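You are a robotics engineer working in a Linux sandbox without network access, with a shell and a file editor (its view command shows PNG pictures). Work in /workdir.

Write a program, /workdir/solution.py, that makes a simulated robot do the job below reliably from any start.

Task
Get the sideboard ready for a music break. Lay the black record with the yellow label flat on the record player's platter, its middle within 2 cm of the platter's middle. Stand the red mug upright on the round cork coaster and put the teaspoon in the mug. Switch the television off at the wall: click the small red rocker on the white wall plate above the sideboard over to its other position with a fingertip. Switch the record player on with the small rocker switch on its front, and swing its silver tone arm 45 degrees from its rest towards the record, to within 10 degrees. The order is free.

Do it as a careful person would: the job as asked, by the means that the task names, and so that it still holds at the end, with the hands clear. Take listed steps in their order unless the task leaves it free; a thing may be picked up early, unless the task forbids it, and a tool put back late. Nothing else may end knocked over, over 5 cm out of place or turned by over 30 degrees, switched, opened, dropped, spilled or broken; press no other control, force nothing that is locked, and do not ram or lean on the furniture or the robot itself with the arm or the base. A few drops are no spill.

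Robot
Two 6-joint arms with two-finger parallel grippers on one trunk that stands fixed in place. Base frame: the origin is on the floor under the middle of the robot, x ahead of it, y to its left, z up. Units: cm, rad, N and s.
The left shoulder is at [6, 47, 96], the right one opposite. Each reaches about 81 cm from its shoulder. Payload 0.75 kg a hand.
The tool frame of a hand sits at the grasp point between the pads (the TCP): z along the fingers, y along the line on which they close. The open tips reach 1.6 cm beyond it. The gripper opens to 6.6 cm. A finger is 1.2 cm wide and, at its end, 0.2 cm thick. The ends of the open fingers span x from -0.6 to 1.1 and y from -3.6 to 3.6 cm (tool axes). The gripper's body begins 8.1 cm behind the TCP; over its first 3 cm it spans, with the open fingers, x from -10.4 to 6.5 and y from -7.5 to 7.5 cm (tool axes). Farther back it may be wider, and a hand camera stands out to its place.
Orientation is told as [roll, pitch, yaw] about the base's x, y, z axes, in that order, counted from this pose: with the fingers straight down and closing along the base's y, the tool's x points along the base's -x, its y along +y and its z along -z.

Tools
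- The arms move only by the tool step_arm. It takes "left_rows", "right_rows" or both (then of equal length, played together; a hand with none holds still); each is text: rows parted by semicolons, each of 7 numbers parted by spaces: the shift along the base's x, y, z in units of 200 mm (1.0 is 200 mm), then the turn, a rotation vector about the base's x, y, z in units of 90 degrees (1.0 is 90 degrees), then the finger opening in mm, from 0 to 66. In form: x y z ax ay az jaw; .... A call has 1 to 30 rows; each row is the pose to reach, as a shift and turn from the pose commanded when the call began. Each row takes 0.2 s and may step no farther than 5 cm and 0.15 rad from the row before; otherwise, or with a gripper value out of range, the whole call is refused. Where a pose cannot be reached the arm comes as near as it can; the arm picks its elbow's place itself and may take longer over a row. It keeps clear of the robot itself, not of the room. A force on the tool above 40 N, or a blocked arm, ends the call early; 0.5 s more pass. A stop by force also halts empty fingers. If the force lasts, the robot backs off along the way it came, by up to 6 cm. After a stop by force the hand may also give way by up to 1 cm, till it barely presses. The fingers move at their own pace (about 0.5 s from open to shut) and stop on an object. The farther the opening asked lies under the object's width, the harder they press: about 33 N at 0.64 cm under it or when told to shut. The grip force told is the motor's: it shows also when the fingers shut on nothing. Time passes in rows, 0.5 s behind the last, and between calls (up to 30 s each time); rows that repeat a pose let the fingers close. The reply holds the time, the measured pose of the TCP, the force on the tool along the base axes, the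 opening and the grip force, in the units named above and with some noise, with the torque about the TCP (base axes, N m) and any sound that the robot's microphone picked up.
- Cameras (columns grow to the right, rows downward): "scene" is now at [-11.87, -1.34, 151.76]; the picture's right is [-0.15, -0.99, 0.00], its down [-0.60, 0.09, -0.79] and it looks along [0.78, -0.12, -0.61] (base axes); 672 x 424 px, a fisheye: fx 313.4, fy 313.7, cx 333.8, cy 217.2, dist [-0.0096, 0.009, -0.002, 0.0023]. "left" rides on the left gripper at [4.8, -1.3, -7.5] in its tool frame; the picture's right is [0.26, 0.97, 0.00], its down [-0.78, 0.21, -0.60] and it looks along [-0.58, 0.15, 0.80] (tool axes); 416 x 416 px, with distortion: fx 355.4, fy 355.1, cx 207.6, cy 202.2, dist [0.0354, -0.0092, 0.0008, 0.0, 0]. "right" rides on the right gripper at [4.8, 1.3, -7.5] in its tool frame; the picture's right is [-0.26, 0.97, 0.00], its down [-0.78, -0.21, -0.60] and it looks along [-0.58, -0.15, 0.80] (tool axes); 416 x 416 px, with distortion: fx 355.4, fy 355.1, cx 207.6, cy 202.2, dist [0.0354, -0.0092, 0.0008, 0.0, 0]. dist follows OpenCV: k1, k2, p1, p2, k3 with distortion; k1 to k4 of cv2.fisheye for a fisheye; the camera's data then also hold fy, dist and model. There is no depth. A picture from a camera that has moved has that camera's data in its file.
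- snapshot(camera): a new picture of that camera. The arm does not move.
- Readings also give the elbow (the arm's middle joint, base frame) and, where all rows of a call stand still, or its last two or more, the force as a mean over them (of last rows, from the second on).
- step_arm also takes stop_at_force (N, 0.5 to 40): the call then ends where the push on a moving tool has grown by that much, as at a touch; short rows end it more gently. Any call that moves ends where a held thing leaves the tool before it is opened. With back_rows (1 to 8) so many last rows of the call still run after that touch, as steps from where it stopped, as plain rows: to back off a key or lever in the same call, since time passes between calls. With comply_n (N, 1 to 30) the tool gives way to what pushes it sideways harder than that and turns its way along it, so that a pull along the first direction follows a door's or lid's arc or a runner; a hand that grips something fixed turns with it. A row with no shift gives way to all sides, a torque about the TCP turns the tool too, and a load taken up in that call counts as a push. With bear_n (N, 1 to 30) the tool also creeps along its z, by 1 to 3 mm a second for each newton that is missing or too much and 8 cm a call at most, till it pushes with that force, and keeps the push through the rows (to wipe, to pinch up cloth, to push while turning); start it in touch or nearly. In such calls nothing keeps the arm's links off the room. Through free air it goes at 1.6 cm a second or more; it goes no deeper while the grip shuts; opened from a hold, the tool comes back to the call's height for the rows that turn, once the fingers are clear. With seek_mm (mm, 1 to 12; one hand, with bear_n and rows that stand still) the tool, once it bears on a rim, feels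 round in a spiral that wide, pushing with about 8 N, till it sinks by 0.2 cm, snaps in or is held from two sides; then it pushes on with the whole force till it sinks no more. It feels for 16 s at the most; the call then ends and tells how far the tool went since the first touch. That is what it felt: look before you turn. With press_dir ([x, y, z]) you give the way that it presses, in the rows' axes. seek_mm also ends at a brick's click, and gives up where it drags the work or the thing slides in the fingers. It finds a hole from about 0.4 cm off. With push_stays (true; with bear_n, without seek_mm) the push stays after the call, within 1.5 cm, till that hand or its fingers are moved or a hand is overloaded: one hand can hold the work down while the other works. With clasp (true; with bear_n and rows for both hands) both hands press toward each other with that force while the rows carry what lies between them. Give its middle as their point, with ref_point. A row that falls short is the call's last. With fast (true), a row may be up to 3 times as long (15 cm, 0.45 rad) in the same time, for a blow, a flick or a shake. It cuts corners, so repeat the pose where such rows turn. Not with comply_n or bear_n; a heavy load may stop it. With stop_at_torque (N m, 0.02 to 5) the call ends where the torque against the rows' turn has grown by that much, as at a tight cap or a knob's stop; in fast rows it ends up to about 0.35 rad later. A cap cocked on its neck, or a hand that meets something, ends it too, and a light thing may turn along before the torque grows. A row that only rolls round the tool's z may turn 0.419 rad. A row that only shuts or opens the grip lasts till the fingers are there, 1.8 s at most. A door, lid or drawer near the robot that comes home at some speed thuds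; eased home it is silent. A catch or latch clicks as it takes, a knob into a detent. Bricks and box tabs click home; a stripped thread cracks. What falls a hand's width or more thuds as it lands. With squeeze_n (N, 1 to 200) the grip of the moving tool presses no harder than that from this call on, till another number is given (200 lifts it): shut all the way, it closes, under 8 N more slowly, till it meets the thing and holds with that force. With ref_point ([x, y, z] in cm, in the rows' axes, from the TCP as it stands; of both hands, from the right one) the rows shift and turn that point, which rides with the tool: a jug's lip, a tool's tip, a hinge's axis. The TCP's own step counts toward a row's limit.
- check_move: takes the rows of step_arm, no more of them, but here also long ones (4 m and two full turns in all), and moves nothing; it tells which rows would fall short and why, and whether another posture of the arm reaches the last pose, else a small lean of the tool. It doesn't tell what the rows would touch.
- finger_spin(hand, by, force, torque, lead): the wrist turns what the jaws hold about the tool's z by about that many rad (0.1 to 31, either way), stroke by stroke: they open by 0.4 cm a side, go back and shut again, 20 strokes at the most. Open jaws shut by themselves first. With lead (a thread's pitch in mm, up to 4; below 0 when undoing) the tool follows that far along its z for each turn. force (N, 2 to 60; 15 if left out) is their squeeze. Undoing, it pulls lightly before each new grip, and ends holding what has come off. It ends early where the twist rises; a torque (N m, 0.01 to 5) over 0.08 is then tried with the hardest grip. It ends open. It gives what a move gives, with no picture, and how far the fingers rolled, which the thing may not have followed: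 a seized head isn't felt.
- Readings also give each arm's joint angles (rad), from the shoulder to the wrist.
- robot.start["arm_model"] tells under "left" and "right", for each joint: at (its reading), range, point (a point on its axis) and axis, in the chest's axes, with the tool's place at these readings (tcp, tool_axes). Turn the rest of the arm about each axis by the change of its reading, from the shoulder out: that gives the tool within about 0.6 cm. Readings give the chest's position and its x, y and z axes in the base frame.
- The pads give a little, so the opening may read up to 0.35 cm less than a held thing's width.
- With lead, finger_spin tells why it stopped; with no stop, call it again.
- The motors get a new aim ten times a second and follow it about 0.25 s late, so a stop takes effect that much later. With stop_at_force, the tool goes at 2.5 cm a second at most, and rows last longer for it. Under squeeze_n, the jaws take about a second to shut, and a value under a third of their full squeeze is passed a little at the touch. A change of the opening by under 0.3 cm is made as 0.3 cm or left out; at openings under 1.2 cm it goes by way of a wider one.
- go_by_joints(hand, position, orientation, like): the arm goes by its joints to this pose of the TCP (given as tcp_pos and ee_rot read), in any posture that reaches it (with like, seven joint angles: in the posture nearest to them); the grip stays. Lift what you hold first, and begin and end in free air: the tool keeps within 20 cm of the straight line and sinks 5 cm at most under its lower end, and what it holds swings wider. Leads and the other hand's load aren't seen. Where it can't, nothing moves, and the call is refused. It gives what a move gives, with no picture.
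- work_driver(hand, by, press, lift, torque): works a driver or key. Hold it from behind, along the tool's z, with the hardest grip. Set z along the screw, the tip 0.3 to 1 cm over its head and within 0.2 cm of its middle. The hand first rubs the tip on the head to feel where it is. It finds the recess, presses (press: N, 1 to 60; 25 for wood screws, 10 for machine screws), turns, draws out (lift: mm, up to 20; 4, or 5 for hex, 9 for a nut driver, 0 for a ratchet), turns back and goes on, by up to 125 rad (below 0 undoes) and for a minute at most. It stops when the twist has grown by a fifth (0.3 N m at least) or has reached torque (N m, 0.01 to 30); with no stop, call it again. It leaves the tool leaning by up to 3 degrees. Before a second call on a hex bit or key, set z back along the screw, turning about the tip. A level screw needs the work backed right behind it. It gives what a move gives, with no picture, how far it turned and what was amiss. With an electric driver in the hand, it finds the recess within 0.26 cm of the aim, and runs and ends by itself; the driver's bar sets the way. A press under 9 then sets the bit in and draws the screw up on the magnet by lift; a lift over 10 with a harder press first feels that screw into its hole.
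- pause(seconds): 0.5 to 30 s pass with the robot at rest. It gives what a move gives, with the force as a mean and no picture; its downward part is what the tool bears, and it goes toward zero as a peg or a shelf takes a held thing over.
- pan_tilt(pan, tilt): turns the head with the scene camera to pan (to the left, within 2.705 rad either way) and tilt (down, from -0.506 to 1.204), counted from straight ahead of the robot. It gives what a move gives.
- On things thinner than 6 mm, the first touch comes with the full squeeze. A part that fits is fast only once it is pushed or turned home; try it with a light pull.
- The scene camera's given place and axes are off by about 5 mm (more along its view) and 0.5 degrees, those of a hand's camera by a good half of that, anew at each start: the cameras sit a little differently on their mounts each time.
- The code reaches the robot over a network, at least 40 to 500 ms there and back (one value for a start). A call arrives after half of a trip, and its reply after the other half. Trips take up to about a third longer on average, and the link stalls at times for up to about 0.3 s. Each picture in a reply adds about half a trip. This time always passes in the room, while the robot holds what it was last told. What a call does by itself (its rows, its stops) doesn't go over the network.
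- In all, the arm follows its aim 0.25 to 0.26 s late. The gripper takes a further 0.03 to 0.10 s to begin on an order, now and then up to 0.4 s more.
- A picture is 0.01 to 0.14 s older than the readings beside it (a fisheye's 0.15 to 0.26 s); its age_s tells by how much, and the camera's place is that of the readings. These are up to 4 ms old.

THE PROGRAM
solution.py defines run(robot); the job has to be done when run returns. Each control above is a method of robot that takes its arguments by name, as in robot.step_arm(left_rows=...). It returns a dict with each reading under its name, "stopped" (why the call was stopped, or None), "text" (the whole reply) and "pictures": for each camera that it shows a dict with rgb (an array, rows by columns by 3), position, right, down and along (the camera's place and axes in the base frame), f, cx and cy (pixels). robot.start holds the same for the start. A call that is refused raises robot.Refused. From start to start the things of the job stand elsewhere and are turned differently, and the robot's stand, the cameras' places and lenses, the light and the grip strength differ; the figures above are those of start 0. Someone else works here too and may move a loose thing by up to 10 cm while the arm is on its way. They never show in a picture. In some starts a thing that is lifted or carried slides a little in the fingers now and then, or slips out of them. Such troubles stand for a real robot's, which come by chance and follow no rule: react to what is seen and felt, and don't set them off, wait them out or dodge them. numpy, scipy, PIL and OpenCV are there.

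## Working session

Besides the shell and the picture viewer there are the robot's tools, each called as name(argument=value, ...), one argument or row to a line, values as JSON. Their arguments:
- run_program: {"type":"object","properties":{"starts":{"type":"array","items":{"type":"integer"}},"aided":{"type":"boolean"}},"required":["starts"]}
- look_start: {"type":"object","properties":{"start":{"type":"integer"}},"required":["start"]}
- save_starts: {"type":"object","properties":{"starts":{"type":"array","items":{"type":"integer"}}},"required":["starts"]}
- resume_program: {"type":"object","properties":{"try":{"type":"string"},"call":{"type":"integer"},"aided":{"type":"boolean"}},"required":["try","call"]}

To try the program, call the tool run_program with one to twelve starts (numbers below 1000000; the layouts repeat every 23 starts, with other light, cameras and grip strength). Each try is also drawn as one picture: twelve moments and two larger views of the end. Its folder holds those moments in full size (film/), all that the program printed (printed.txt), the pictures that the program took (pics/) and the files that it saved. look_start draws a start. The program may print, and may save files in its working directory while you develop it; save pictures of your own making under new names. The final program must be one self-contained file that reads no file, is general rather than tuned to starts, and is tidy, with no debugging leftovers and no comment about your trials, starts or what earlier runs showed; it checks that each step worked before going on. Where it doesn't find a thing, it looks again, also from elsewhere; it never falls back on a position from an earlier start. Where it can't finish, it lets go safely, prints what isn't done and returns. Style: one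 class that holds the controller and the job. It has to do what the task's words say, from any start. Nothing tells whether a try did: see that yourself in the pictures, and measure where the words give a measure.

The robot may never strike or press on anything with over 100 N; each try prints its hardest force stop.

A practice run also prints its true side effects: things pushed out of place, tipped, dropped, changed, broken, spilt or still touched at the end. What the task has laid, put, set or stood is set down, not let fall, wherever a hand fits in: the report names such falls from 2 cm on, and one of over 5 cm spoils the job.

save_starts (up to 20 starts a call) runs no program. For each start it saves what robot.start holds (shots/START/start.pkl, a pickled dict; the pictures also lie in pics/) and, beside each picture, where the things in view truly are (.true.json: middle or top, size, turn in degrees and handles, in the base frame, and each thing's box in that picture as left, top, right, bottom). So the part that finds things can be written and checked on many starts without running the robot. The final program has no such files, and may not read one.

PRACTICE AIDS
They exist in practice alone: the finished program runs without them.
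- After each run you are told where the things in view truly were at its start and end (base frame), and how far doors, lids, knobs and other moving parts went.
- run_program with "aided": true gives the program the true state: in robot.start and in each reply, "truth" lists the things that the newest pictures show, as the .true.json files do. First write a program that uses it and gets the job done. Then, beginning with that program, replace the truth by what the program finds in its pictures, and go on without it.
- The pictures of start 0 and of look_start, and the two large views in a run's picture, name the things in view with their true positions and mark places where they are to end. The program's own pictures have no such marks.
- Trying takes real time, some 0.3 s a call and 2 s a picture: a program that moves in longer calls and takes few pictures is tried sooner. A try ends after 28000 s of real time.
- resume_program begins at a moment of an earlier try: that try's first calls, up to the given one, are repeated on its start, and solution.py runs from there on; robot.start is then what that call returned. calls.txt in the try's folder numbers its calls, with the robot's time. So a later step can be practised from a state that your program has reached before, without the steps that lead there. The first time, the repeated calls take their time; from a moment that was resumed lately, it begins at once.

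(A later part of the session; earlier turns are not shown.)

```bash
cd /workdir/dev; cat a_head.py
```

```text
"""Gets the sideboard ready for a music break.

The head camera finds the things. Outlines matched in every picture feed one Kalman filter
that holds the things' places and the errors of the arms and cameras. Each step is planned
with that model, looked at from close by, done and checked. Units: cm, rad, N.
"""
import itertools

import cv2
import numpy as np
from scipy import ndimage
from scipy.spatial import ConvexHull
from scipy.spatial.transform import Rotation

DEG = np.pi / 180
HANDS = ('right', 'left')
UP = np.array([0., 0., 1.])
BOARD = 69.0                    # height of the sideboard; the filter corrects the robot's stand


# ---------------------------------------------------------------- poses

def frame(shift=(0, 0, 0), turn=(0, 0, 0)):
    """The 4 x 4 pose with this shift and rotation vector."""
    pose = np.eye(4)
    pose[:3, :3] = cv2.Rodrigues(np.array(turn, float))[0]
    pose[:3, 3] = shift
    return pose


def spin(axis, angle):
    """A turn about the x (0), y (1) or z (2) axis."""
    pose, i, j = np.eye(4), (axis + 1) % 3, (axis + 2) % 3
    pose[i, i] = pose[j, j] = np.cos(angle)
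    pose[j, i], pose[i, j] = np.sin(angle), -np.sin(angle)
    return pose


def inverse(pose):
    out = np.eye(4)
    out[:3, :3] = pose[:3, :3].T
    out[:3, 3] = -out[:3, :3] @ pose[:3, 3]
    return out


def apply(pose, points):
    return np.asarray(points, float) @ pose[:3, :3].T + pose[:3, 3]


def turn_of(pose):
    return Rotation.from_matrix(pose[:3, :3]).as_rotvec()


def yaw_of(pose):
    return np.arctan2(pose[1, 0], pose[0, 0])


def lean_of(pose):
    return np.arccos(np.clip(pose[2, 2], -1, 1))


def wrap(angle):
    return (angle + np.pi) % (2 * np.pi) - np.pi


def unit(vectors):
    return vectors / (np.linalg.norm(vectors, axis=-1, keepdims=True) + 1e-12)


def raised(pose, height):
    return frame(height * UP) @ pose


def backed(pose, distance):
    return pose @ frame((0, 0, -distance))


def pointing(place, azimuth, tilt, roll=0.0):
    """A tool pose: fingers tilted from straight down toward the azimuth, then rolled."""
    return frame(place) @ spin(2, azimuth) @ spin(1, np.pi - tilt) @ spin(2, roll)


def line(start, end, step=1.0):
    """Poses after start up to end, at most step cm and step times 3 degrees apart."""
    shift, turn = end[:3, 3] - start[:3, 3], turn_of(inverse(start) @ end)
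    count = int(max(np.linalg.norm(shift), np.linalg.norm(turn) / (3 * DEG)) / step) + 1
    return [frame(shift * part) @ start @ frame(turn=turn * part)
            for part in np.arange(1, count + 1) / count]


# ---------------------------------------------------------------- the arms

SHOULDER = {'right': np.array([6., -47., 96.]), 'left': np.array([6., 47., 96.])}
JOINT_SIGN = {'right': np.ones(6), 'left': np.array([-1., 1, 1, -1, 1, -1])}
UPPER_ARM, FOREARM, WRIST_TO_TCP = np.array([5.955, 0., 30.]), 30.0, 20.0
JOINT_LOW = np.array([-3.054, -1.815, 0.035, -3.054, -1.833, -3.054])
JOINT_HIGH = np.array([3.054, 1.222, 3.107, 3.054, 2.199, 3.054])
PLAY = np.array([0.2] * 3 + [0.3 * DEG] * 3)        # of a tool, from pose to pose
BENT_ELBOW = 0.9                                    # with a straighter one, lifting the mug reads as an overload
WIDE = 6.6                                          # the jaws fully open
PARKED = {'right': np.array([-0.4, -0.6, 2.0, 0, 1.3, 0]), 'left': np.array([0.3, -0.6, 2.0, 0, 1.3, 0])}
FLANGE = frame((WRIST_TO_TCP, 0, 0), (0, np.pi / 2, 0))


def links(hand, joints):
    """Poses of the elbow, the wrist and the tool."""
    elbow = frame(SHOULDER[hand]) @ spin(2, joints[0]) @ spin(1, joints[1]) @ frame(UPPER_ARM)
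    wrist = elbow @ spin(1, joints[2] - np.pi / 2) @ frame((FOREARM, 0, 0))
    return elbow, wrist, wrist @ spin(0, joints[3]) @ spin(1, joints[4]) @ spin(0, joints[5]) @ FLANGE


def postures(hand, pose):
    """Joint angles that give this tool pose, with the wrist bent either way."""
    wrist = pose[:3, 3] - WRIST_TO_TCP * pose[:3, 2] - SHOULDER[hand]
    span, upper = np.linalg.norm(wrist), np.linalg.norm(UPPER_ARM)
    if not 5 < span < upper + FOREARM - 0.3:
        return []
    crank = np.arctan2(UPPER_ARM[0], UPPER_ARM[2])
    waist = np.arctan2(wrist[1], wrist[0])
    shoulder = (np.arccos(wrist[2] / span) - crank
                - np.arccos((upper ** 2 + span ** 2 - FOREARM ** 2) / (2 * upper * span)))
    elbow = np.pi + crank - np.arccos((upper ** 2 + FOREARM ** 2 - span ** 2) / (2 * upper * FOREARM))
    rest = (spin(2, waist) @ spin(1, shoulder + elbow - np.pi / 2)).T[:3, :3] @ pose[:3, :3] @ FLANGE[:3, :3].T
    return [np.array([waist, shoulder, elbow, np.arctan2(side * rest[1, 0], -side * rest[2, 0]),
                      side * np.arccos(np.clip(rest[0, 0], -1, 1)),
                      np.arctan2(side * rest[0, 1], side * rest[0, 2])]) for side in (1, -1)]


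def lags(hand, joints):
    """How far weight and friction keep the joints from their aim: after moving forward, and backward."""
    elbow, wrist, tool = ((link[:3, 3] - SHOULDER[hand]) @ spin(2, joints[0])[:3, 0] for link in links(hand, joints))
    levers = np.array([0, (wrist + tool) / 2, (wrist + tool) / 2 - elbow, 0, 0, 0]) / 100
    return np.array([(-0.18, -0.42, -0.35, -0.2, -0.2, -0.22) + levers * (0, 1.3, 0.7, 0, 0, 0),
                     (0.17, 0.1, 0.42, 0.22, 0.3, 0.25) + levers * (0, 5.1, 1.3, 0, 0, 0)]) * DEG


def comfort(joints):
    """1 for an easy posture, less near a joint's end, a straight wrist or a stretched elbow."""
    to_end = np.minimum(joints - JOINT_LOW, JOINT_HIGH - joints) / (0.3, 0.1, 0.3, 0.3, 0.25, 0.3)
    return min(1, *to_end, abs(joints[4]) / 0.5, (joints[2] - 0.2) / 0.85)


# ---------------------------------------------------------------- shapes

def ring(radius, z, x=0.0, y=0.0, count=40):
    angles = np.arange(count) * 2 * np.pi / count
    return np.c_[x + radius * np.cos(angles), y + radius * np.sin(angles), np.full(count, z)]


def drum(radius, low, high, x=0.0, y=0.0):
    return np.vstack([ring(radius, low, x, y), ring(radius, high, x, y)])


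def block(xs, ys, zs):
    return np.array(list(itertools.product(xs, ys, zs)), float)


def part(corners, cue=None, above=-np.inf):
    """A convex piece of a thing. Its outline is matched by the cue, above the given height."""
    planes = None
    if np.ptp(corners[:, 2]) > 0:
        planes = np.unique(ConvexHull(corners).equations.round(5), axis=0)
    return {'corners': corners, 'planes': planes, 'cue': cue, 'above': above}


def finger(side, opening, sections):
    """Corners of a finger's cross sections, in the tool frame."""
    return np.array([[x, side * (opening / 2 + y), z]
                     for z, back, front, thick in sections for x in (back, front) for y in (0, thick)])


def hand_points(opening):
    """Points on a gripper's surface, in the tool frame."""
    sections = np.vstack([FINGER, (FINGER[1:] + FINGER[:-1]) / 2])
    return np.vstack([GRIPPER_BODY, finger(1, opening, sections), finger(-1, opening, sections)])


def hull_points(name, pose):
    """Some corners of a thing at this pose."""
    return apply(pose, np.vstack([piece['corners'][::1 + len(piece['corners']) // 30] for piece in SHAPES[name]]))


def gap(obstacles, points):
    """The least distance from the points to the solids; below zero inside one."""
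    planes, firsts = obstacles
    return np.maximum.reduceat(points @ planes[:, :3].T + planes[:, 3], firsts, axis=1).min()


def spots(inside, reach=18.0):
    """The cells of a thing's own plan that lie inside a shape."""
    x, y = np.meshgrid(*[np.arange(-reach, reach + 0.01, CELL / 2)] * 2)
    return np.c_[x.ravel(), y.ravel()][inside(x, y).ravel()]


def disc(outer, inner=0.0):
    return spots(lambda x, y: (np.hypot(x, y) <= outer) & (np.hypot(x, y) >= inner))


def oblong(half_x, half_y):
    return spots(lambda x, y: (abs(x) <= half_x) & (abs(y) <= half_y))


# A finger's cross sections: z, least x, greatest x, thickness.
FINGER = np.array([[1.6, -0.49, 0.48, 0.24], [0.0, -0.7, 0.87, 0.7], [-2.0, -0.96, 1.37, 1.27],
                   [-3.7, -1.9, 2.0, 2.1], [-5.4, -3.2, 3.2, 3.5], [-8.1, -3.3, 3.3, 3.8]])
GRIPPER_BODY = np.vstack([block((-3, 3), np.linspace(-7.5, 7.5, 7), (-8.1, -11)),
                          block((4.5, 6.5), (-2.5, 2.5), (-7.3, -10)),
                          block((-6.5, -10.4), (-2.4, 2.4), (-10, -14.5)),
                          *[ring(3.6, z, count=8) for z in (-13, -16.5, -20, -23)]])

# Each thing has its origin under its middle; rockers and the tone arm have theirs at the pivot.
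RECORD_RADIUS, MUG_RADIUS, MUG_HEIGHT, COASTER_HEIGHT, SPOON_END = 8.6, 4.0, 9.0, 0.6, 6.5
PLATTER = np.array([0., 4., 7.4])                   # the middle of its top, on the player
TONE_PIVOT, TONE_PIN = np.array([8.5, -12., 8.]), np.array([-15.5, 0., 2.3])
PLAYER_ROCKER, ROCKER_THROW = np.array([-13.4, -12., 3.4]), 12 * DEG
ROCKER = block((-0.45, 0.27), (-0.73, 0.73), (-1.3, 1.3))
SHAPES = {
    'player': [part(block((-13, 13), (-17, 17), (0, 5.85)), 'dark', 5.0)],
    'platter': [part(drum(7.0, -1.55, -0.05)), part(ring(6.76, 0), 'dark')],
    'tone arm': [part(block((-16.9, 2.9), (-0.75, 0.75), (0, 1.3))),
                 part(block((-1.6, 1.6), (-1.6, 1.6), (-2.2, 1.3))),
                 part(drum(0.45, 1.3, 3.3, TONE_PIN[0]))],
    'record': [part(drum(RECORD_RADIUS, 0, 0.2), 'black'), part(ring(4.0, 0.22), 'yellow')],
    'jar': [part(drum(4.2, -9, -0.1))],
    'mug': [part(np.vstack([ring(3.4, 0), drum(MUG_RADIUS, 0.9, MUG_HEIGHT)]), 'red', 0.8),
            part(ring(3.65, MUG_HEIGHT - 0.1), 'not red'),
            part(block((4, 7.3), (-0.7, 0.7), (2, 7.8)))],
    'coaster': [part(drum(4.7, 0, COASTER_HEIGHT - 0.35)), part(ring(4.78, 0.3), 'seam')],
    'spoon': [part(np.vstack([block([-SPOON_END], (-0.65, 0.65), (0, 0.25)),
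                              block([2.8], (-0.27, 0.27), (0, 0.25))]), 'metal'),
              part(np.vstack([ring(1, 0.6) * (1.85, 1.25, 1), [[0, 0, 0]]]) + (4.7, 0, 0), 'metal')],
    'radio': [part(block((-7, 6), (-13.5, 13.5), (0, 14.5))), part(block((0, 5.5), (-13, 0), (14, 35)))],
    'wall plate': [part(block((0.3, 3), (-4.3, 4.3), (-4.3, 4.3))),
                   part(block((-0.7, 9), (-150, 150), (-60, -6))),       # plugs and cables
                   part(block((0.5, 9), (-150, 150), (-6, 60))),
                   part(block((-7, 9), (-150, 150), (11.5, 99)))],       # television
    'wall rocker': [part(ROCKER, 'red')],
    'player rocker': [part(ROCKER, 'white')],
    'room': [part(block((25, 150), (-150, 150), (0, BOARD))),
             part(block((-60, 18), (-70, 70), (0, 84))),                 # the robot's own trunk
             part(block((-60, 2), (-25, 25), (0, 170))),
             *[part(block((-60, 150), (76 * side, 150 * side), (0, 170))) for side in (1, -1)]]}
SHAPES.update(dict.fromkeys(HANDS, [part(finger(side, WIDE, FINGER[:3]), 'dark', -1.2) for side in (1, -1)]))
LANDMARKS = ('player', 'platter', 'player rocker', 'wall rocker', 'record')

# Colour weights under which a part is brighter than what lies around it.
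CUES = {'dark': (-0.3, -0.5, -0.2), 'seam': (-0.3, -0.5, -0.2), 'yellow': (0.6, 0.6, -0.6),
        'black': (-1, 0, 0.6), 'white': (0, 0.3, 0.7), 'red': (1, -1.55, 0), 'not red': (-1.3, 1.5, 0),
        'metal': (-1, 0, 1)}

# Seen from above: the yaws to try, and patches of (colour, height, cells, share that is enough).
CELL = 0.5
PLAN = np.stack(np.meshgrid(np.arange(22, 95, CELL), np.arange(-100, 70, CELL), indexing='ij'), -1)
PATTERNS = {
    'player': (np.arange(-24, 25, 3), [('brown', 5.8, oblong(13, 17), 1), ('brown', 0.5, oblong(13, 17), 1)]),
    'radio': (np.arange(-30, 31, 6), [('green', 14, oblong(5.5, 13), 1), ('pale', 1, oblong(5.5, 13), 1)]),
    'record': ([0], [('yellow', 0.2, disc(3.8), 1), ('black', 0.2, disc(8.2, 4.4), 0.8)]),
    'mug': ([0], [('white', 9, disc(3.5), 1), ('covered', 1, disc(3.9), 1), ('red', 3, disc(6), 0.1)]),
    'coaster': ([0], [('cork', 0.5, disc(4.6), 1), ('wood', 0.5, disc(6.3, 5), 0.7)]),
    'spoon': (np.arange(0, 360, 7.5), [
        ('metal', 0.3, spots(lambda x, y: (abs(x + 1.9) < 4.6) & (abs(y) < 0.3)), 1),
        ('metal', 0.5, spots(lambda x, y: np.hypot((x - 4.7) / 1.8, y / 1.2) < 1), 1),
        ('bare', 0, spots(lambda x, y: (abs(x + 2.3) < 4.4) & (abs(y - 1.6) < 0.4)), 0.9),
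        ('bare', 0, spots(lambda x, y: (abs(x + 2.3) < 4.4) & (abs(y + 1.6) < 0.4)), 0.9),
        ('bare', 0, spots(lambda x, y: (abs(np.hypot(x - 4.7, y) - 2.9) < 0.3) & (x > 4)), 0.8)])}


# ---------------------------------------------------------------- how things are taken and set down

TIP = 1.6                       # from the grasp point to the fingertips
RECORD_BITE = 2.0               # how far the fingertips reach in over the record's rim
MUG_FLOOR = 0.7
TOP_OF = {'coaster': COASTER_HEIGHT, 'platter': 0.0, 'free spot': 0.0}
HANDLE_LINE = np.array([[r, 0, z] for r, z in ((4.9, 7.3), (5.4, 7.3), (5.9, 7.1), (6.4, 6.6), (6.7, 5.8), (6.7, 4.5))])
SPOON_IN_MUG = np.linspace((3.85, 0, MUG_HEIGHT + 0.2), (4.7, 0, MUG_HEIGHT + 2), 9)      # its handle, from the rim on
TONE_GOAL = 45 * DEG
ALL_ROUND = [(0, 0)] + list(itertools.product(range(-120, 121, 30), (15, 30, 45)))     # azimuth, tilt
ASIDE = list(itertools.product((-55, -45, 45, 55), (45, 60, 75, 90)))
ABOVE = [sight for sight in ALL_ROUND if sight[1] <= 15]
GOES_TO = {'record': 'platter', 'mug': 'coaster', 'spoon': 'mug'}
JAWS_TO_TAKE = {'record': 4.0, 'mug': 3.6, 'spoon': 3.2}
JAWS_TO_LEAVE = {'record': 3.0, 'mug': 3.4, 'spoon': 2.6}
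LIFT = {'record': 4.5, 'mug': 3.0, 'spoon': 3.0}
LEADS = {'mug': np.eye(4), 'spoon': frame((SPOON_END, 0, 0.4))}       # the point that is kept low in carrying
HELD_WIDTH = {'record': (-1, 0.6), 'mug': (0.15, 1.9), 'spoon': (0.25, 1.6)}


def grasps(name):
    """Ways to take a thing, as (liking, tool poses from a look to the grip), in its own frame."""
    if name == 'record':
        for azimuth, pitch, roll in itertools.product(np.arange(-90, 91, 10) * DEG, (3, 7, 12), (90, -90)):
            grip = pointing((RECORD_BITE - TIP - RECORD_RADIUS, 0, 0.3 + 0.08 * pitch), 0, (90 - pitch) * DEG, roll * DEG)
            yield -0.08 * pitch, [spin(2, azimuth) @ frame(shift) @ grip for shift in ((-6, 0, 3), (-3.7, 0, 0), (0, 0, 0))]
    elif name == 'mug':
        for around, side, tilt in itertools.product(np.arange(45, 316, 15) * DEG, (1, -1), (10, 22, 34, 46)):
            depth = 3.0 - 0.024 * tilt
            for roll in (0, np.pi):
                wall = pointing((MUG_RADIUS - 0.35, 0, MUG_HEIGHT - depth / 2), side * 90 * DEG, tilt * DEG, roll)
                grip = spin(2, around) @ backed(wall, TIP - 0.4 * depth / np.cos(tilt * DEG))
                yield -(tilt / 40) ** 2, [raised(backed(grip, 4), 3), raised(backed(grip, 1), depth), grip]
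    else:
        for inward, tilt, roll in itertools.product((2.4, 4, 6, 8), np.arange(-48, 49, 12) * DEG, (0, np.pi)):
            grip = backed(pointing((inward - SPOON_END, 0, 0.5 * abs(np.sin(tilt)) - 0.1), 0, tilt, roll), TIP)
            yield -abs(tilt) - 0.6 * inward, [raised(backed(grip, 4), 1), raised(grip, 1.5), grip]


def in_hand(name, grip):
    """A thing's pose in the tool frame, once the fingers have shut at this pose in its own frame."""
    if name == 'record':
        side = np.sign(grip[2, 1]) * 90 * DEG
        grip = pointing((*grip[:2, 3], 0.1), np.arctan2(grip[1, 2], grip[0, 2]), 90 * DEG, side)
    return inverse(grip)


def placings(name, held, support):
    """Ways to set a thing down, as (liking, tool poses from above to the end), in its support's frame.

    The record lands far side first and lies down flat between the giving fingers. It stays
    as far short of the platter's middle as the fingers' room and the arm's reach demand.
    """
    grip = inverse(held)
    if support == 'platter':
        from_rim = frame((RECORD_RADIUS, 0, 0)) @ spin(2, -np.arctan2(grip[1, 2], grip[0, 2])) @ grip
        for short, azimuth, pitch in itertools.product((0.6, 2.2, 3.8), np.arange(-45, 51, 5) * DEG, (26, 32, 38)):
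            middle = -short * spin(2, 0.7 * azimuth)[:3, 0]
            rim = frame(middle) @ spin(2, azimuth) @ frame((-RECORD_RADIUS, 0, 0))
            yield -0.03 * pitch - 0.3 * short, [raised(rim, height) @ spin(1, angle * DEG) @ from_rim
                                                for height, angle in ((8.5, 12), (5.5, 17), (0.95, pitch))]
    elif support == 'mug':
        for azimuth, slope in itertools.product(np.arange(0, 360, 15) * DEG, np.array([62, 72, 84, 96, 108]) * DEG):
            bowl = spin(2, azimuth) @ frame((4.2 * np.cos(slope), 0, MUG_FLOOR + 0.3)) @ spin(1, slope)
            yield -4 * (abs(np.cos(slope)) - 0.25) ** 2 - 0.3 * (slope < 70 * DEG), [
                raised(bowl, height) @ inverse(LEADS[name]) @ grip for height in (11.5, 5, 0)]
    else:
        for yaw in (np.arange(0, 360, 15) if support == 'coaster' else np.array([0, 10, -10])) * DEG:
            yield 0, [frame((0, 0, TOP_OF[support] + height)) @ spin(2, yaw) @ grip for height in (2.6, 1.2, -0.2)]


def track(start, via, goal, haste):
    """Poses from start by way of a place to goal. They keep start's level and rise just short of the goal.

    They turn evenly all the way, or haste times as fast.
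    """
    first, last = start[:3, 3], goal[:3, 3]
    rise, back = max(last[2] - first[2], 0), unit((via - last) * (1, 1, 0))
    corners = np.array([first, (*via[:2], first[2]), last + rise * (0.9 * back - UP), last + 0.7 * rise * back])
    walked = np.r_[0, np.cumsum(np.linalg.norm(np.diff(corners, axis=0), axis=1) + 1e-6)]
    begin, end = (np.arctan2((-pose[0, 1], -pose[2, 0]), pose[[1, 2], [1, 2]]) for pose in (start, goal))
    poses = []
    for at in np.union1d(walked, np.linspace(0, walked[-1], 10 + 3 * haste))[1:]:
        yaw, pitch = begin + wrap(end - begin) * min(haste * at / walked[-1], 1)
        poses.append(frame([np.interp(at, walked, axis) for axis in corners.T]) @ spin(2, yaw) @ spin(1, pitch))
    return poses + [goal]


# ---------------------------------------------------------------- pictures

def project(picture, points):
    """Pixels of points given in the camera's own frame."""
    k = picture['dist']
    x, y, z = np.moveaxis(points, -1, 0)
    if picture['model'] == 'fisheye':
        off = np.hypot(x, y) + 1e-12
        angle = np.arctan2(off, z)
        scale = angle * np.polyval([k[3], k[2], k[1], k[0], 1], angle ** 2) / off
        u, v = x * scale, y * scale
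    else:
        x, y = x / np.maximum(z, 1e-3), y / np.maximum(z, 1e-3)
        off = np.minimum(x * x + y * y, 2.0)
        scale = np.polyval([k[4], k[1], k[0], 1], off)
        u = x * scale + 2 * k[2] * x * y + k[3] * (off + 2 * x * x)
        v = y * scale + 2 * k[3] * x * y + k[2] * (off + 2 * y * y)
    return np.stack([picture['cx'] + picture['f'] * u, picture['cy'] + picture['fy'] * v], -1)


def ray_of(picture, pixel):
    """The direction, in the camera's own frame, that shows at this pixel."""
    ray = UP.copy()
    for _ in range(30):
        ray[:2] += (pixel - project(picture, ray)) / picture['f']
    return unit(ray)


def camera_of(picture):
    """The camera's pose as the robot reads it."""
    pose = frame(picture['position'])
    pose[:3, :3] = Rotation.from_matrix(np.array([picture[k] for k in ('right', 'down', 'along')]).T).as_matrix()
    return pose


def sample(image, pixels, outside=0.0):
    return ndimage.map_coordinates(image, [pixels[..., 1], pixels[..., 0]], order=1, cval=outside)


def colour_classes(rgb):
    """How much each pixel looks like each material, measured against the sideboard's wood."""
    red, green, blue = np.moveaxis(rgb, -1, 0)
    traits = [rgb.mean(-1), (red - green) / (red + green + 10), (green - blue) / (green + blue + 10),
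              (green - blue) / np.maximum(red - blue, 5)]
    oak = (traits[0] > 40) & (abs(traits[1] - 0.2) < 0.07) & (abs(traits[2] - 0.37) < 0.13)
    usual = [np.median(t[oak]) for t in traits] if oak.sum() > 500 else [70, 0.2, 0.36, 0.5]
    light, redness, yellowness, hue = traits[0] / usual[0], *[t - u for t, u in zip(traits[1:], usual[1:])]
    bare = (light > 0.45) & (abs(redness) < 0.07) & (abs(yellowness) < 0.11)
    cork = bare * np.clip(-hue / 0.045, 0, 1)
    pale = (light > 0.75) & (redness < -0.08) & (yellowness < -0.17)
    leaf = pale & (redness < -0.205) & (yellowness > -0.3)
    ruby = (redness > 0.12) & (light > 0.15) & (hue < -0.3)
    classes = {'bare': bare, 'wood': bare - cork, 'cork': cork, 'pale': pale, 'green': leaf,
               'white': pale & ~leaf, 'red': ruby, 'covered': ~bare, 'black': light < 0.35,
               'brown': (light < 0.55) & (redness > -0.03),
               'yellow': (yellowness > 0.13) & (light > 0.9), 'metal': np.clip(-yellowness / 0.16 - 0.15, 0, 1) * (redness < 0.03)}
    return {name: image.astype(np.float32) for name, image in classes.items()}


def outline(corners, eye, spacing):
    """Points along a convex part's silhouette and its direction there; spacing is an angle."""
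    rays = corners - eye
    axis = unit(unit(rays).mean(0))
    across = unit(np.cross(axis, np.eye(3)[np.argmin(abs(axis))]))
    if (rays @ axis).min() < 0.5:
        return np.zeros((0, 3)), np.zeros((0, 3))
    flat = np.c_[rays @ across, rays @ np.cross(axis, across)] / (rays @ axis)[:, None]
    order = cv2.convexHull(flat.astype(np.float32), returnPoints=False).ravel()
    loop = np.r_[order, order[0]]
    walked = np.r_[0, np.cumsum(np.linalg.norm(np.diff(flat[loop], axis=0), axis=1))]
    count = int(np.clip(walked[-1] / spacing, 20, 70))
    at = np.interp((np.arange(count) + 0.5) * walked[-1] / count, walked, np.arange(len(loop)))
    first, along = corners[loop[at.astype(int)]], np.diff(corners[loop], axis=0)[at.astype(int)]
    return first + along * (at % 1)[:, None], unit(along)


def hidden_by(planes, points, eye, margin):
    """Which points a convex solid, grown by the margin, hides from the eye."""
    start = points @ planes[:, :3].T + planes[:, 3] - margin
    slope = (eye - points) @ planes[:, :3].T + 1e-9
    enter = np.where(slope < 0, -start / slope, -np.inf).max(1)
    leave = np.where(slope > 0, -start / slope, np.inf).min(1)
    return (enter < leave) & (enter > 0) & (enter < 1)


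def edge_offsets(view, cues, pixels, normals, window):
    """How far along each normal the best edge lies, and whether there is one."""
    steps = np.arange(-window - 3, window + 3.01, 0.5)
    spread = np.stack([-normals[:, 1], normals[:, 0]], 1)[:, None] * np.array([-1.2, 0, 1.2])[:, None]
    lines = pixels[:, None, None] + spread[:, :, None] + steps[:, None] * normals[:, None, None]
    strength = np.zeros((len(pixels), len(steps) - 12))
    for cue in set(cues):
        value = sample(view['cues'][cue], lines[cues == cue]).mean(1)
        if cue == 'seam':
            strength[cues == cue] = 1.5 * (value[:, 6:-6] - np.maximum(value[:, :-12], value[:, 12:]))
        else:
            strength[cues == cue] = value[:, 4:-8] - value[:, 8:-4]
    steps = steps[6:-6]
    strength *= sample(view['free'], lines[:, 1, 6:-6]) > 0.99
    best = np.argmax(strength * np.exp(-0.5 * (steps / window) ** 2), 1)
    rows, inner = np.arange(len(best)), np.clip(best, 1, len(steps) - 2)
    before, peak, after = (strength[rows, inner + k] for k in (-1, 0, 1))
    offset = steps[inner] + np.clip(0.25 * (before - after) / (before - 2 * peak + after - 1e-9), -0.5, 0.5)
    return offset, (best == inner) & (peak > 0.07) & (before > 0) & (after > 0)
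```

```bash
cd /workdir/dev; cat b_model.py; cat tail_dev.py; cat s2.py; cat ed.py
```

```text
class MusicBreak:
    """The controller and the job."""

    def __init__(self, robot):
        self.robot = robot
        self.joints, self.read, self.opening = {}, {}, {}
        self.nodes, self.slots = {}, {}         # name: (parent, pose on it); name: its errors' places
        self.errors, self.spread = np.zeros(0), np.zeros((0, 0))
        self.looked_from = {}
        self.take_readings(robot.start)
        self.put('room', np.eye(4), np.zeros(6))
        self.put('stand', np.eye(4), [0, 0, 1.0, 0, 0, 0])
        self.put('scene camera', np.eye(4), [0.6, 0.6, 1.0] + [0.6 * DEG] * 3, 'stand')
        for hand in HANDS:
            self.doubt(hand + ' joints', np.array([0.7, 0.7, 0.7, 2.6, 2.6, 3.6]) * DEG)
            self.doubt(hand + ' base', [0.5] * 3 + [0.5 * DEG] * 3)
            self.doubt(hand + ' play', PLAY)
            mount = inverse(self.read[hand]) @ camera_of(robot.start['pictures'][hand])
            self.put(hand + ' camera', mount, [0.3] * 3 + [0.35 * DEG] * 3, hand)
        self.held, self.jaws = dict.fromkeys(HANDS), dict.fromkeys(HANDS, WIDE)
        self.aim = dict(self.joints)            # the joint angles last commanded
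        self.heading = dict.fromkeys(HANDS, np.zeros(6))        # the way each joint last moved, -1 to 1
        self.extra_lags = dict.fromkeys(HANDS, np.zeros((2, 6)))
        self.calibrated, self.measured, self.tried_views, self.ruled_out = set(), {}, {}, {}
        self.taken_from, self.first_side, self.presses = None, {}, {}

    # ------------------------------------------------------------ the model

    def take_readings(self, reply):
        self.reply = reply
        for hand in HANDS:
            self.joints[hand] = np.delete(reply[hand + '_joint angles'], 2) * JOINT_SIGN[hand]
            turn = Rotation.from_euler('xyz', reply[hand + '_ee_rot']).as_rotvec()
            self.read[hand] = frame(reply[hand + '_tcp_pos'], turn) @ spin(1, np.pi)
            self.opening[hand] = reply[hand + '_gripper_width']

    def doubt(self, name, sigma):
        """Starts six errors anew, with these standard deviations or this covariance."""
        if name not in self.slots:
            self.slots[name] = slice(len(self.errors), len(self.errors) + 6)
            self.errors, self.spread = np.pad(self.errors, (0, 6)), np.pad(self.spread, (0, 6))
        slot = self.slots[name]
        self.errors[slot] = self.spread[slot] = self.spread[:, slot] = 0
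        self.spread[slot, slot] = np.diag(np.square(sigma)) if np.ndim(sigma) == 1 else sigma

    def loosen(self, name, sigma):
        self.spread[self.slots[name], self.slots[name]] += np.diag(np.square(sigma))

    def put(self, name, pose, sigma, parent=None):
        self.nodes[name] = (parent, pose)
        self.doubt(name, sigma)

    def forget(self, name):
        for other in [other for other, (parent, _) in self.nodes.items() if name in (other, parent)]:
            del self.nodes[other]
            self.doubt(other, np.zeros(6))

    def arm_base(self, hand, errors):
        """Where the arm is truly mounted, against where the readings take it to be."""
        base = errors[self.slots[hand + ' base']]
        return self.pose('stand', errors) @ frame(SHOULDER[hand] + base[:3], base[3:]) @ frame(-SHOULDER[hand])

    def pose(self, name, errors=None):
        """The true pose of a thing, a camera or a hand."""
        errors = self.errors if errors is None else errors
        if name in HANDS:
            joints, play = self.joints[name], errors[self.slots[name + ' play']]
            bent = links(name, joints + errors[self.slots[name + ' joints']])[2] @ inverse(links(name, joints)[2])
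            return self.arm_base(name, errors) @ bent @ self.read[name] @ frame(play[:3], play[3:])
        parent, pose = self.nodes[name]
        own = errors[self.slots[name]]
        pose = pose @ frame(own[:3], own[3:])
        return pose if parent is None else self.pose(parent, errors) @ pose

    def place(self, name):
        return self.pose(name)[:3, 3]

    def miss(self, name):
        """How far a thing is from where it belongs, seen from above."""
        return np.linalg.norm((self.place(name) - self.place(GOES_TO[name]))[:2])

    def held_by(self, name):
        return next((hand for hand in HANDS if self.held[hand] == name), None)

    def solids(self, without=()):
        """Every solid part as (thing's name, its planes in the base frame)."""
        return [(name, piece['planes'] @ inverse(self.pose(name)))
                for name in self.nodes if name not in without
                for piece in SHAPES.get(name, ()) if piece['planes'] is not None]

    def visible(self, points, eye, owner, margin=0.25):
        seen = np.ones(len(points), bool)
        for name, planes in self.solids(without=(owner, 'room')):
            seen &= ~hidden_by(planes, points, eye, margin)
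        return seen

    # ------------------------------------------------------------ seeing

    def snapshot(self, eye):
        """Takes a picture and prepares it for matching."""
        picture = self.robot.snapshot(camera=eye)['pictures'][eye]
        rgb = cv2.GaussianBlur(picture['rgb'].astype(np.float32), (0, 0), 0.7)
        level = max(np.percentile(rgb.mean(-1), 75), 50)
        cues = {cue: rgb @ np.float32(weights) / level for cue, weights in CUES.items()}
        view = {'eye': eye, 'camera': eye + ' camera', 'picture': picture, 'rgb': rgb, 'cues': cues}
        if eye in HANDS:
            self.read[eye] = camera_of(picture) @ inverse(self.nodes[view['camera']][1])
            self.fade_play(eye)
        else:
            self.nodes['scene camera'] = ('stand', camera_of(picture))
        self.mask_hands(view)
        return view

    def fade_play(self, hand):
        """What was learnt of a hand's small errors holds only near the posture where it was seen."""
        moved = np.linalg.norm(self.joints[hand] - self.looked_from.get(hand, np.inf))
        kept, slot = np.exp(-moved / 0.8 - 0.03), self.slots[hand + ' play']
        self.errors[slot] *= kept
        self.spread[slot] *= kept
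        self.spread[:, slot] *= kept
        self.loosen(hand + ' play', PLAY * np.sqrt(1 - kept ** 2))
        self.looked_from[hand] = self.joints[hand]

    def mask_hands(self, view, without=()):
        """Marks where the robot's own fingers and arms cover the picture."""
        covered = np.zeros(view['rgb'].shape[:2], np.uint8)
        to_camera = inverse(self.pose(view['camera']))
        for hand in set(HANDS if view['eye'] == 'scene' else [view['eye']]).difference(without):
            tool = self.pose(hand)
            pieces = [apply(tool, finger(side, self.opening[hand], FINGER[k:k + 2]))
                      for side in (1, -1) for k in range(4)]
            if view['eye'] == 'scene':
                elbow, wrist, _ = links(hand, self.joints[hand])
                cube = block((-3, 3), (-3, 3), (-3, 3))
                pieces += [apply(tool, GRIPPER_BODY), np.vstack([apply(elbow, cube), apply(wrist, cube)])]
            for corners in pieces:
                corners = apply(to_camera, corners)
                corners[:, 2] = np.maximum(corners[:, 2], 0.5)
                cv2.fillConvexPoly(covered, cv2.convexHull(project(view['picture'], corners).astype(np.int32)), 1)
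        view['free'] = np.zeros(covered.shape, np.float32)
        view['free'][3:-3, 3:-3] = 1 - cv2.dilate(covered, np.ones((9, 9)))[3:-3, 3:-3]

    def pixels(self, view, points):
        return project(view['picture'], apply(inverse(self.pose(view['camera'])), points))

    def outlines(self, view, names):
        """Unhidden outline points near the picture: (thing, cue, points, directions, middle) for each part."""
        eye, size = self.place(view['camera']), np.array(view['free'].shape[::-1])
        pieces = [(name, piece) for name in names for piece in SHAPES[name] if piece['cue']]
        found = []
        for name, piece in pieces:
            pose = self.pose(name)
            points, along = outline(piece['corners'], apply(inverse(pose), eye), 0.012)
            world = apply(pose, points)
            keep = (points[:, 2] >= piece['above']) & (abs(self.pixels(view, world) - size / 2) < size * 0.65).all(1)
            keep &= self.visible(world, eye, name)
            if keep.sum() >= 4:
                found.append((name, piece['cue'], points[keep], along[keep], piece['corners'].mean(0)))
        return found

    def drawn(self, view, outlines, errors, normals=False):
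        """Where the outlines fall in the picture, and on request their outward normals."""
        to_camera = inverse(self.pose(view['camera'], errors))
        poses = {name: to_camera @ self.pose(name, errors) for name in {entry[0] for entry in outlines}}
        pixels = project(view['picture'], np.vstack([apply(poses[name], points) for name, _, points, _, _ in outlines]))
        if not normals:
            return pixels
        ahead, within = (project(view['picture'], np.vstack(points)) - pixels for points in zip(*[
            (apply(poses[name], points + 0.01 * along), apply(poses[name], points + 0.01 * (middle - points)))
            for name, _, points, along, middle in outlines]))
        across = unit(np.c_[ahead[:, 1], -ahead[:, 0]])
        return pixels, across * np.where((across * within).sum(1) > 0, -1, 1)[:, None]

    def linearise(self, view, names, root, guess):
        """The outlines at a guess, with the slopes of their pixels along the columns of root."""
        prior, self.errors = self.errors, self.errors + root @ guess
        self.mask_hands(view, names)
        outlines, errors = self.outlines(view, names), self.errors
        self.errors = prior
        if not outlines:
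            return None
        pixels = self.drawn(view, outlines, errors)
        slopes = np.stack([(self.drawn(view, outlines, errors + 0.01 * column) - pixels) / 0.01 for column in root.T], -1)
        owners, cues = (np.concatenate([[entry[k]] * len(entry[2]) for entry in outlines]) for k in (0, 1))
        sizes = np.concatenate([[len(entry[2])] * len(entry[2]) for entry in outlines])
        return outlines, slopes, owners, cues, sizes

    def rough_match(self, view, outlines, slopes, cues):
        """Tries a grid of guesses along the three ways in which the outlines are least certain."""
        pixels, normals = self.drawn(view, outlines, self.errors, normals=True)
        use = cues != 'seam'
        if not use.any():
            return np.zeros(slopes.shape[2])
        blur = 1.5 if view['eye'] == 'scene' else 4.0
        _, sizes, ways = np.linalg.svd(slopes[use].reshape(-1, slopes.shape[2]), full_matrices=False)
        counts = np.minimum(3 * sizes[:3] / np.sqrt(use.sum()) / blur, [16, 16, 4]).astype(int)
        guesses = block(*[np.arange(-n, n + 1) * 3 / max(n, 1) for n in counts]) @ ways[:3]
        score = -0.3 * (guesses ** 2).sum(1)
        size = np.array(view['free'].shape[::-1])
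        for cue in set(cues[use]):
            soft, rows = cv2.GaussianBlur(view['cues'][cue], (0, 0), blur), cues == cue
            slope = np.dstack(np.gradient(soft)[::-1]) * (2.5 * blur * view['free'])[..., None]
            at = np.clip(np.rint(pixels[rows] + np.einsum('nij,gj->gni', slopes[rows], guesses)), 0, size - 1).astype(int)
            score += np.clip(-(slope[at[..., 1], at[..., 0]] * normals[rows]).sum(-1) / 0.3, -0.5, 1).sum(1)
        return guesses[np.argmax(score)]

    def match(self, view, names):
        """Fits the model to a picture: the new errors, their spread, and each thing's share of good points."""
        values, vectors = np.linalg.eigh(self.spread)
        root = vectors[:, values > 1e-11] * np.sqrt(values[values > 1e-11])
        guess = np.zeros(root.shape[1])
        model = self.linearise(view, names, root, guess)
        if model is not None:
            guess = self.rough_match(view, model[0], model[1], model[3])
        for windows in ((6, 4), (3, 2, 2)) if view['eye'] == 'scene' else ((16, 11, 7), (5, 3, 3)):
            model = self.linearise(view, names, root, guess)
            if model is None:
                return self.errors, self.spread, {}
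            outlines, slopes, owners, cues, sizes = model
            for window in windows:
                pixels, normals = self.drawn(view, outlines, self.errors + root @ guess, normals=True)
                offsets, there = edge_offsets(view, cues, pixels, normals, window)
                free = sample(view['free'], pixels) > 0.99
                shown = [name for name in names if (free & (owners == name)).sum() >= 8]
                there &= np.isin(owners, shown)
                rows = np.einsum('ni,nij->nj', normals, slopes)
                wanted, left = offsets + rows @ guess, offsets
                for _ in range(4):
                    weights = there * np.minimum(1, 12 / sizes) / (1 + (3 * left / window) ** 2) / (window / 4) ** 2
                    knowledge = np.eye(len(guess)) + rows.T @ (weights[:, None] * rows)
                    guess = np.linalg.solve(knowledge, rows.T @ (weights * wanted))
                    left = wanted - rows @ guess
        good = there & (abs(left) < (0.9 if view['eye'] == 'scene' else 1.8))
        shares = {name: good[free & (owners == name)].mean() for name in shown}
        view['fit'] = (pixels, good, free, cues, owners, left, normals, guess @ guess)
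        if guess @ guess > 45:
            shares = {name: min(share, 0.49) - (name in GOES_TO) for name, share in shares.items()}
        return self.errors + root @ guess, root @ np.linalg.solve(knowledge, root.T), shares

    def learn(self, view, names=LANDMARKS):
        """Takes in the things that a picture confirms and returns their names."""
        names = [name for name in dict.fromkeys(names) if name in self.nodes]
        if 'platter' in names and 'record' in self.nodes and not self.held_by('record') and self.miss('record') < 10:
            names.remove('platter')
        while names:
            errors, spread, shares = self.match(view, names)
            view['shares'] = {**view.get('shares', {}), **shares}
            if not shares:
                break
            worst = min(shares, key=shares.get)
            if shares[worst] >= 0.5:
                self.errors, self.spread = errors, (spread + spread.T) / 2
                return set(shares)
            names = [name for name in shares if name != worst]
        return set()

    def look(self, eye, *names):
        return self.learn(self.snapshot(eye), LANDMARKS + names)

    def overhead(self, view, colour, height):
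        """A colour class as a plan of the level at this height."""
        if 'classes' not in view:
            view['classes'] = colour_classes(view['rgb'])
        pixels = self.pixels(view, np.dstack([PLAN, np.full(PLAN.shape[:2], height)]))
        return cv2.remap(view['classes'][colour] * view['free'], pixels.astype(np.float32), None, cv2.INTER_LINEAR)

    def candidates(self, view, name, height=BOARD):
        """The few poses at which a picture looks most like the thing, as (score, pose), best first."""
        yaws, patches = PATTERNS[name]
        plans = [self.overhead(view, colour, height + above) for colour, above, _, _ in patches]
        scores = np.ones((len(yaws),) + PLAN.shape[:2], np.float32)
        for score, yaw in zip(scores, yaws):
            for plan, (_, _, cells, enough) in zip(plans, patches):
                cells = np.rint(cells @ spin(2, yaw * DEG)[:2, :2].T / CELL).astype(int)
                reach = abs(cells).max()
                kernel = np.zeros((2 * reach + 1,) * 2, np.float32)
                np.add.at(kernel, tuple((cells + reach).T), 1 / len(cells))
                score *= np.clip(cv2.filter2D(plan, -1, kernel, borderType=cv2.BORDER_CONSTANT) / enough, 0, 1)
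        found = []
        while len(found) < 3 and scores.max() > 0.12:
            k, i, j = np.unravel_index(np.argmax(scores), scores.shape)
            found.append((scores.max(), frame((*PLAN[i, j], height)) @ spin(2, yaws[k] * DEG)))
            scores[:, np.linalg.norm(PLAN - PLAN[i, j], axis=-1) < 6] = 0
        return found

    def along_sight(self, view, place, sigma):
        """The covariance of a place that is known across the line of sight and little along it."""
        sight = np.r_[unit(place - self.place(view['camera'])), 0, 0, 0]
        return np.diag([0.5, 0.5, 0.5, 0, 0, 0]) + sigma ** 2 * np.outer(sight, sight)

    def find(self, view, name):
        """Searches a whole picture for a thing and enters it in the model."""
        self.forget(name)
        if name == 'wall plate':
            return self.find_wall_plate(view)
        levels = (0, 3, 6, 7.5, 9, 12) if name == 'record' else (0,)
        found = [entry for level in levels for entry in self.candidates(view, name, BOARD + level)]
        faint = name == 'radio' or (name in ('coaster', 'mug', 'spoon') and view['eye'] == 'scene')
        if faint:
            found = [entry for entry in found if all(np.linalg.norm(entry[1][:2, 3] - place[:2]) > 3
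                                                     for place in self.ruled_out.get(name, ()))]
        for score, pose in sorted(found, key=lambda entry: -entry[0])[:3]:
            turns = 5 * DEG * (name in ('player', 'spoon'))
            sigma = self.along_sight(view, pose[:3, 3], 4) if name == 'record' else [1, 1, 0, 0, 0, turns]
            self.put(name, pose, sigma)
            if name == 'player':
                self.put('platter', frame(PLATTER), np.zeros(6), 'player')
            if name == 'mug' and 'coaster' in self.nodes and self.miss('mug') < 6:
                self.put(name, raised(pose, COASTER_HEIGHT), sigma)
            view.setdefault('scores', {})[name] = score
            if score > 0.15 if faint else name in self.learn(view, [name] + ['platter'] * (name == 'player')):
                return True
        self.forget(name)
        return False

    def find_wall_plate(self, view):
        """The wall rocker is a small red spot amid white, on the wall behind the sideboard."""
        depth = np.nonzero(self.overhead(view, 'bare', BOARD).sum(1) * CELL > 15)[0]
        count, labels = cv2.connectedComponents(view['classes']['red'].astype(np.uint8))
        camera = self.pose(view['camera'])
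        for label in range(1, count if len(depth) else 0):
            sight = camera[:3, :3] @ ray_of(view['picture'], np.argwhere(labels == label).mean(0)[::-1])
            place = camera[:3, 3] + sight * (PLAN[depth[-1], 0, 0] - 2 - camera[0, 3]) / sight[0]
            around = self.pixels(view, place + ring(3.0, 0)[:, [2, 0, 1]])
            if place[2] > BOARD + 12 and sample(view['classes']['pale'], around).mean() > 0.85:
                self.put('wall plate', frame(place), self.along_sight(view, place, 2))
                self.put('wall rocker', np.eye(4), [0, 0, 0, 0, ROCKER_THROW, 0], 'wall plate')
                if self.learn(view, ['wall rocker']):
                    return True
        self.forget('wall plate')
        return False

import pickle, traceback, time
class Dev(MusicBreak):
    "practice only: logs calls and views"
    LOG, VIEWS = [], []
    def say(self, *a): print(f"[{self.reply['t']:.0f}]", *a, file=self.out, flush=True)
    def command(self, call, **k):
        try: r = super().command(call, **k)
        except self.robot.Refused as e:
            self.say('REFUSED', e, np.round(k.get('like', 0), 2), 'from', self.joints[k.get('hand', 'right')]); raise
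        self.LOG.append((call, k, {n: v for n, v in r.items() if n != 'pictures'}))
        h = k.get('hand') or ('left' if 'left_rows' in k else 'right')
        tx = r['text']; snd = [l for l in tx.split('\n') if 'sound' in l.lower() or 'click' in l or 'thud' in l]
        self.say(' ', len(self.LOG), call[:4], h[0], self.place(h).round(2), 'jaw', self.opening[h], 'F', r[h + '_ft_force'], r['stopped'] or '', *snd)
        return r
    def snapshot(self, eye):
        v = super().snapshot(eye); v['n'] = len(self.VIEWS)
        self.VIEWS.append(dict(eye=eye, picture=v['picture'], fits=[], reply={n: x for n, x in self.reply.items() if n != 'pictures'}, before=self.state()))
        return v
    def state(self):
        import copy
        return copy.deepcopy({k: v for k, v in self.__dict__.items() if k not in ('robot', 'out', 'reply')})
    def learn(self, view, names=LANDMARKS):
        view.pop('fit', None); view['shares'] = {}
        ok = super().learn(view, names)
        if 'fit' in view:
            self.VIEWS[view['n']]['fits'].append(dict(fit=view['fit'], ok=ok, poses={n: self.pose(n) for n in [*self.nodes, *HANDS]}))
            self.say('view', view['n'], view['eye'], {k: round(float(x), 2) for k, x in view['shares'].items()}, 'z2 %.0f' % view['fit'][-1], 'ok' if ok else 'NONE')
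        return ok
    def find(self, view, name):
        ok = super().find(view, name)
        self.say('find', view['n'], name, ok, 'score %.2f' % view.get('scores', {}).get(name, 0), *((self.place(name).round(2), round(yaw_of(self.pose(name)) / DEG)) if ok else ()))
        return ok
    def best_turn(self, view, pose, yaws, cue, *a, **k):
        r = super().best_turn(view, pose, yaws, cue, *a, **k); self.say('turn', view['n'], {72: 'red', 180: 'grey'}.get(len(yaws), 'white'), '%.1f %.2f' % (r[0] / DEG, r[1])); return r
    def match(self, view, names):
        r = super().match(view, names)
        if len(names) == 1 and 'rocker' in names[0] and view['eye'] != 'scene': self.say('   match', r[2])
        return r
    def see_through(self, chore, **k):
        def logged():
            try: return chore()
            except Exception as e:
                self.say('!!', repr(e)); raise
        return super().see_through(logged, **k)
    def glide(self, hand, *goals, **k):
        d = super().glide(hand, *goals, **k)
        self.say('   glide err', (self.place(hand) - goals[-1][:3, 3]).round(2), 'rot %.1f' % (np.linalg.norm(turn_of(inverse(self.pose(hand)) @ goals[-1])) / DEG))
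        return d
def _wrap(n):
    def f(self, *a, **k):
        self.say('>>', n, *[x for x in a if isinstance(x, (str, float))])
        r = getattr(MusicBreak, n)(self, *a, **k)
        if isinstance(r, (int, float, bool, np.floating, np.bool_)): self.say('<<', n, r)
        return r
    return f
for _n in 'inspect push_record set_aside pick set_down swing_tone_arm tone_arm_angle rocker_lean press_rocker search holds in_sight lay_record stand_mug put_spoon_in all_in_place'.split():
    if hasattr(MusicBreak, _n): setattr(Dev, _n, _wrap(_n))
ONLY = []
def run(robot):
    np.set_printoptions(precision=2, suppress=True, linewidth=200)
    Dev.out = open('trace.txt', 'w'); Dev.LOG, Dev.VIEWS = [], []
    job = Dev(robot)
    try:
        if ONLY:
            job.see_through(job.find_things)
            for c in ONLY: print(c, job.see_through((lambda: job.switch(c)) if 'rocker' in c else getattr(job, c)))
        else: job.work()
    except Exception:
        print(traceback.format_exc()[-700:])
    pickle.dump(dict(start=robot.start, log=Dev.LOG, views=Dev.VIEWS, end=job.state()), open('log.pkl', 'wb'))
from rv import *
D=pickle.load(open('held.pkl','rb'))
t=np.linspace(0,1,14)[:,None]
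def seg(a,b,n): return np.linspace(a,b,n)
def model():
    P=[];N=[]
    for s in(1,-1):
        P+=list(seg((-6.3,s*.64,.25),(2.6,s*.28,.25),24));N+=[(0,s,0)]*24
    P+=list(seg((-6.5,-.5,.25),(-6.5,.5,.25),14));N+=[(-1,0,0)]*14
    r=ring(1,0,count=16);P+=list(r*(1.85,1.25,1)+(4.7,0,.6));N+=list(r)
    return np.array(P),np.array(N,float)
P,N=model()
def scores(m,v,h,grid,sig=2.0,cap=.06):
    held=m.load_pose(h);cam=inverse(m.pose(v['camera']))@m.pose(h)
    g=np.log(cv2.GaussianBlur(v['rgb'].mean(-1),(0,0),sig)+25);gy,gx=np.gradient(g);out=[]
    pinch=frame((0,0,1.2))
    for slide,swing,off in grid:
        pose=cam@pinch@spin(1,swing*DEG)@inverse(pinch)@held@frame((slide,0,off))
        px=project(v['picture'],apply(pose,P));q=project(v['picture'],apply(pose,P+.01*np.c_[-N[:,1],N[:,0],N[:,2]]));a=unit(q-px)
        e=np.minimum(abs(sample(gx,px)*a[:,1]-sample(gy,px)*a[:,0])/cap,1);out.append(e.mean())
    return np.array(out)
if __name__=='__main__':
  grid=block(np.arange(-.6,3,.1),np.arange(-40,41,2),[-.15,0,.15])
  near=(abs(grid[:,0])<.45)&(abs(grid[:,1])<7)
  for d in D:
    if d['stage']!='set_down': continue
    m,v=redo(d['L'],d['k']);h=v['eye'];s=scores(m,v,h,grid);p=m.pose('spoon');held=m.load_pose(h)
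    k=np.argmax(s);far=(abs(grid[:,0])>1)|(abs(grid[:,1])>14)
    print(d['run'][:3],d['run'][-3:],'x%+.0f'%np.sign(held[0,0]),'true swing %+.0f'%(d['T']['tilt']-np.arctan2(-p[2,0],p[2,2])/DEG) if d['T'] else '','best',grid[k].round(2),'%.2f near %.2f far %.2f'%(s[k],s[near].max(),s[far].max()),grid[far][np.argmax(s[far])].round(1))
class Ed:
    def __init__(s,p): s.p='/workdir/dev/'+p;s.s=open(s.p).read()
    def __call__(s,a,b):
        assert s.s.count(a)==1,(s.s.count(a),a);s.s=s.s.replace(a,b);open(s.p,'w').write(s.s)
A,B,C,D,T=(Ed(p) for p in('a_head.py','b_model.py','c_move.py','d_job.py','tail_dev.py'))
```

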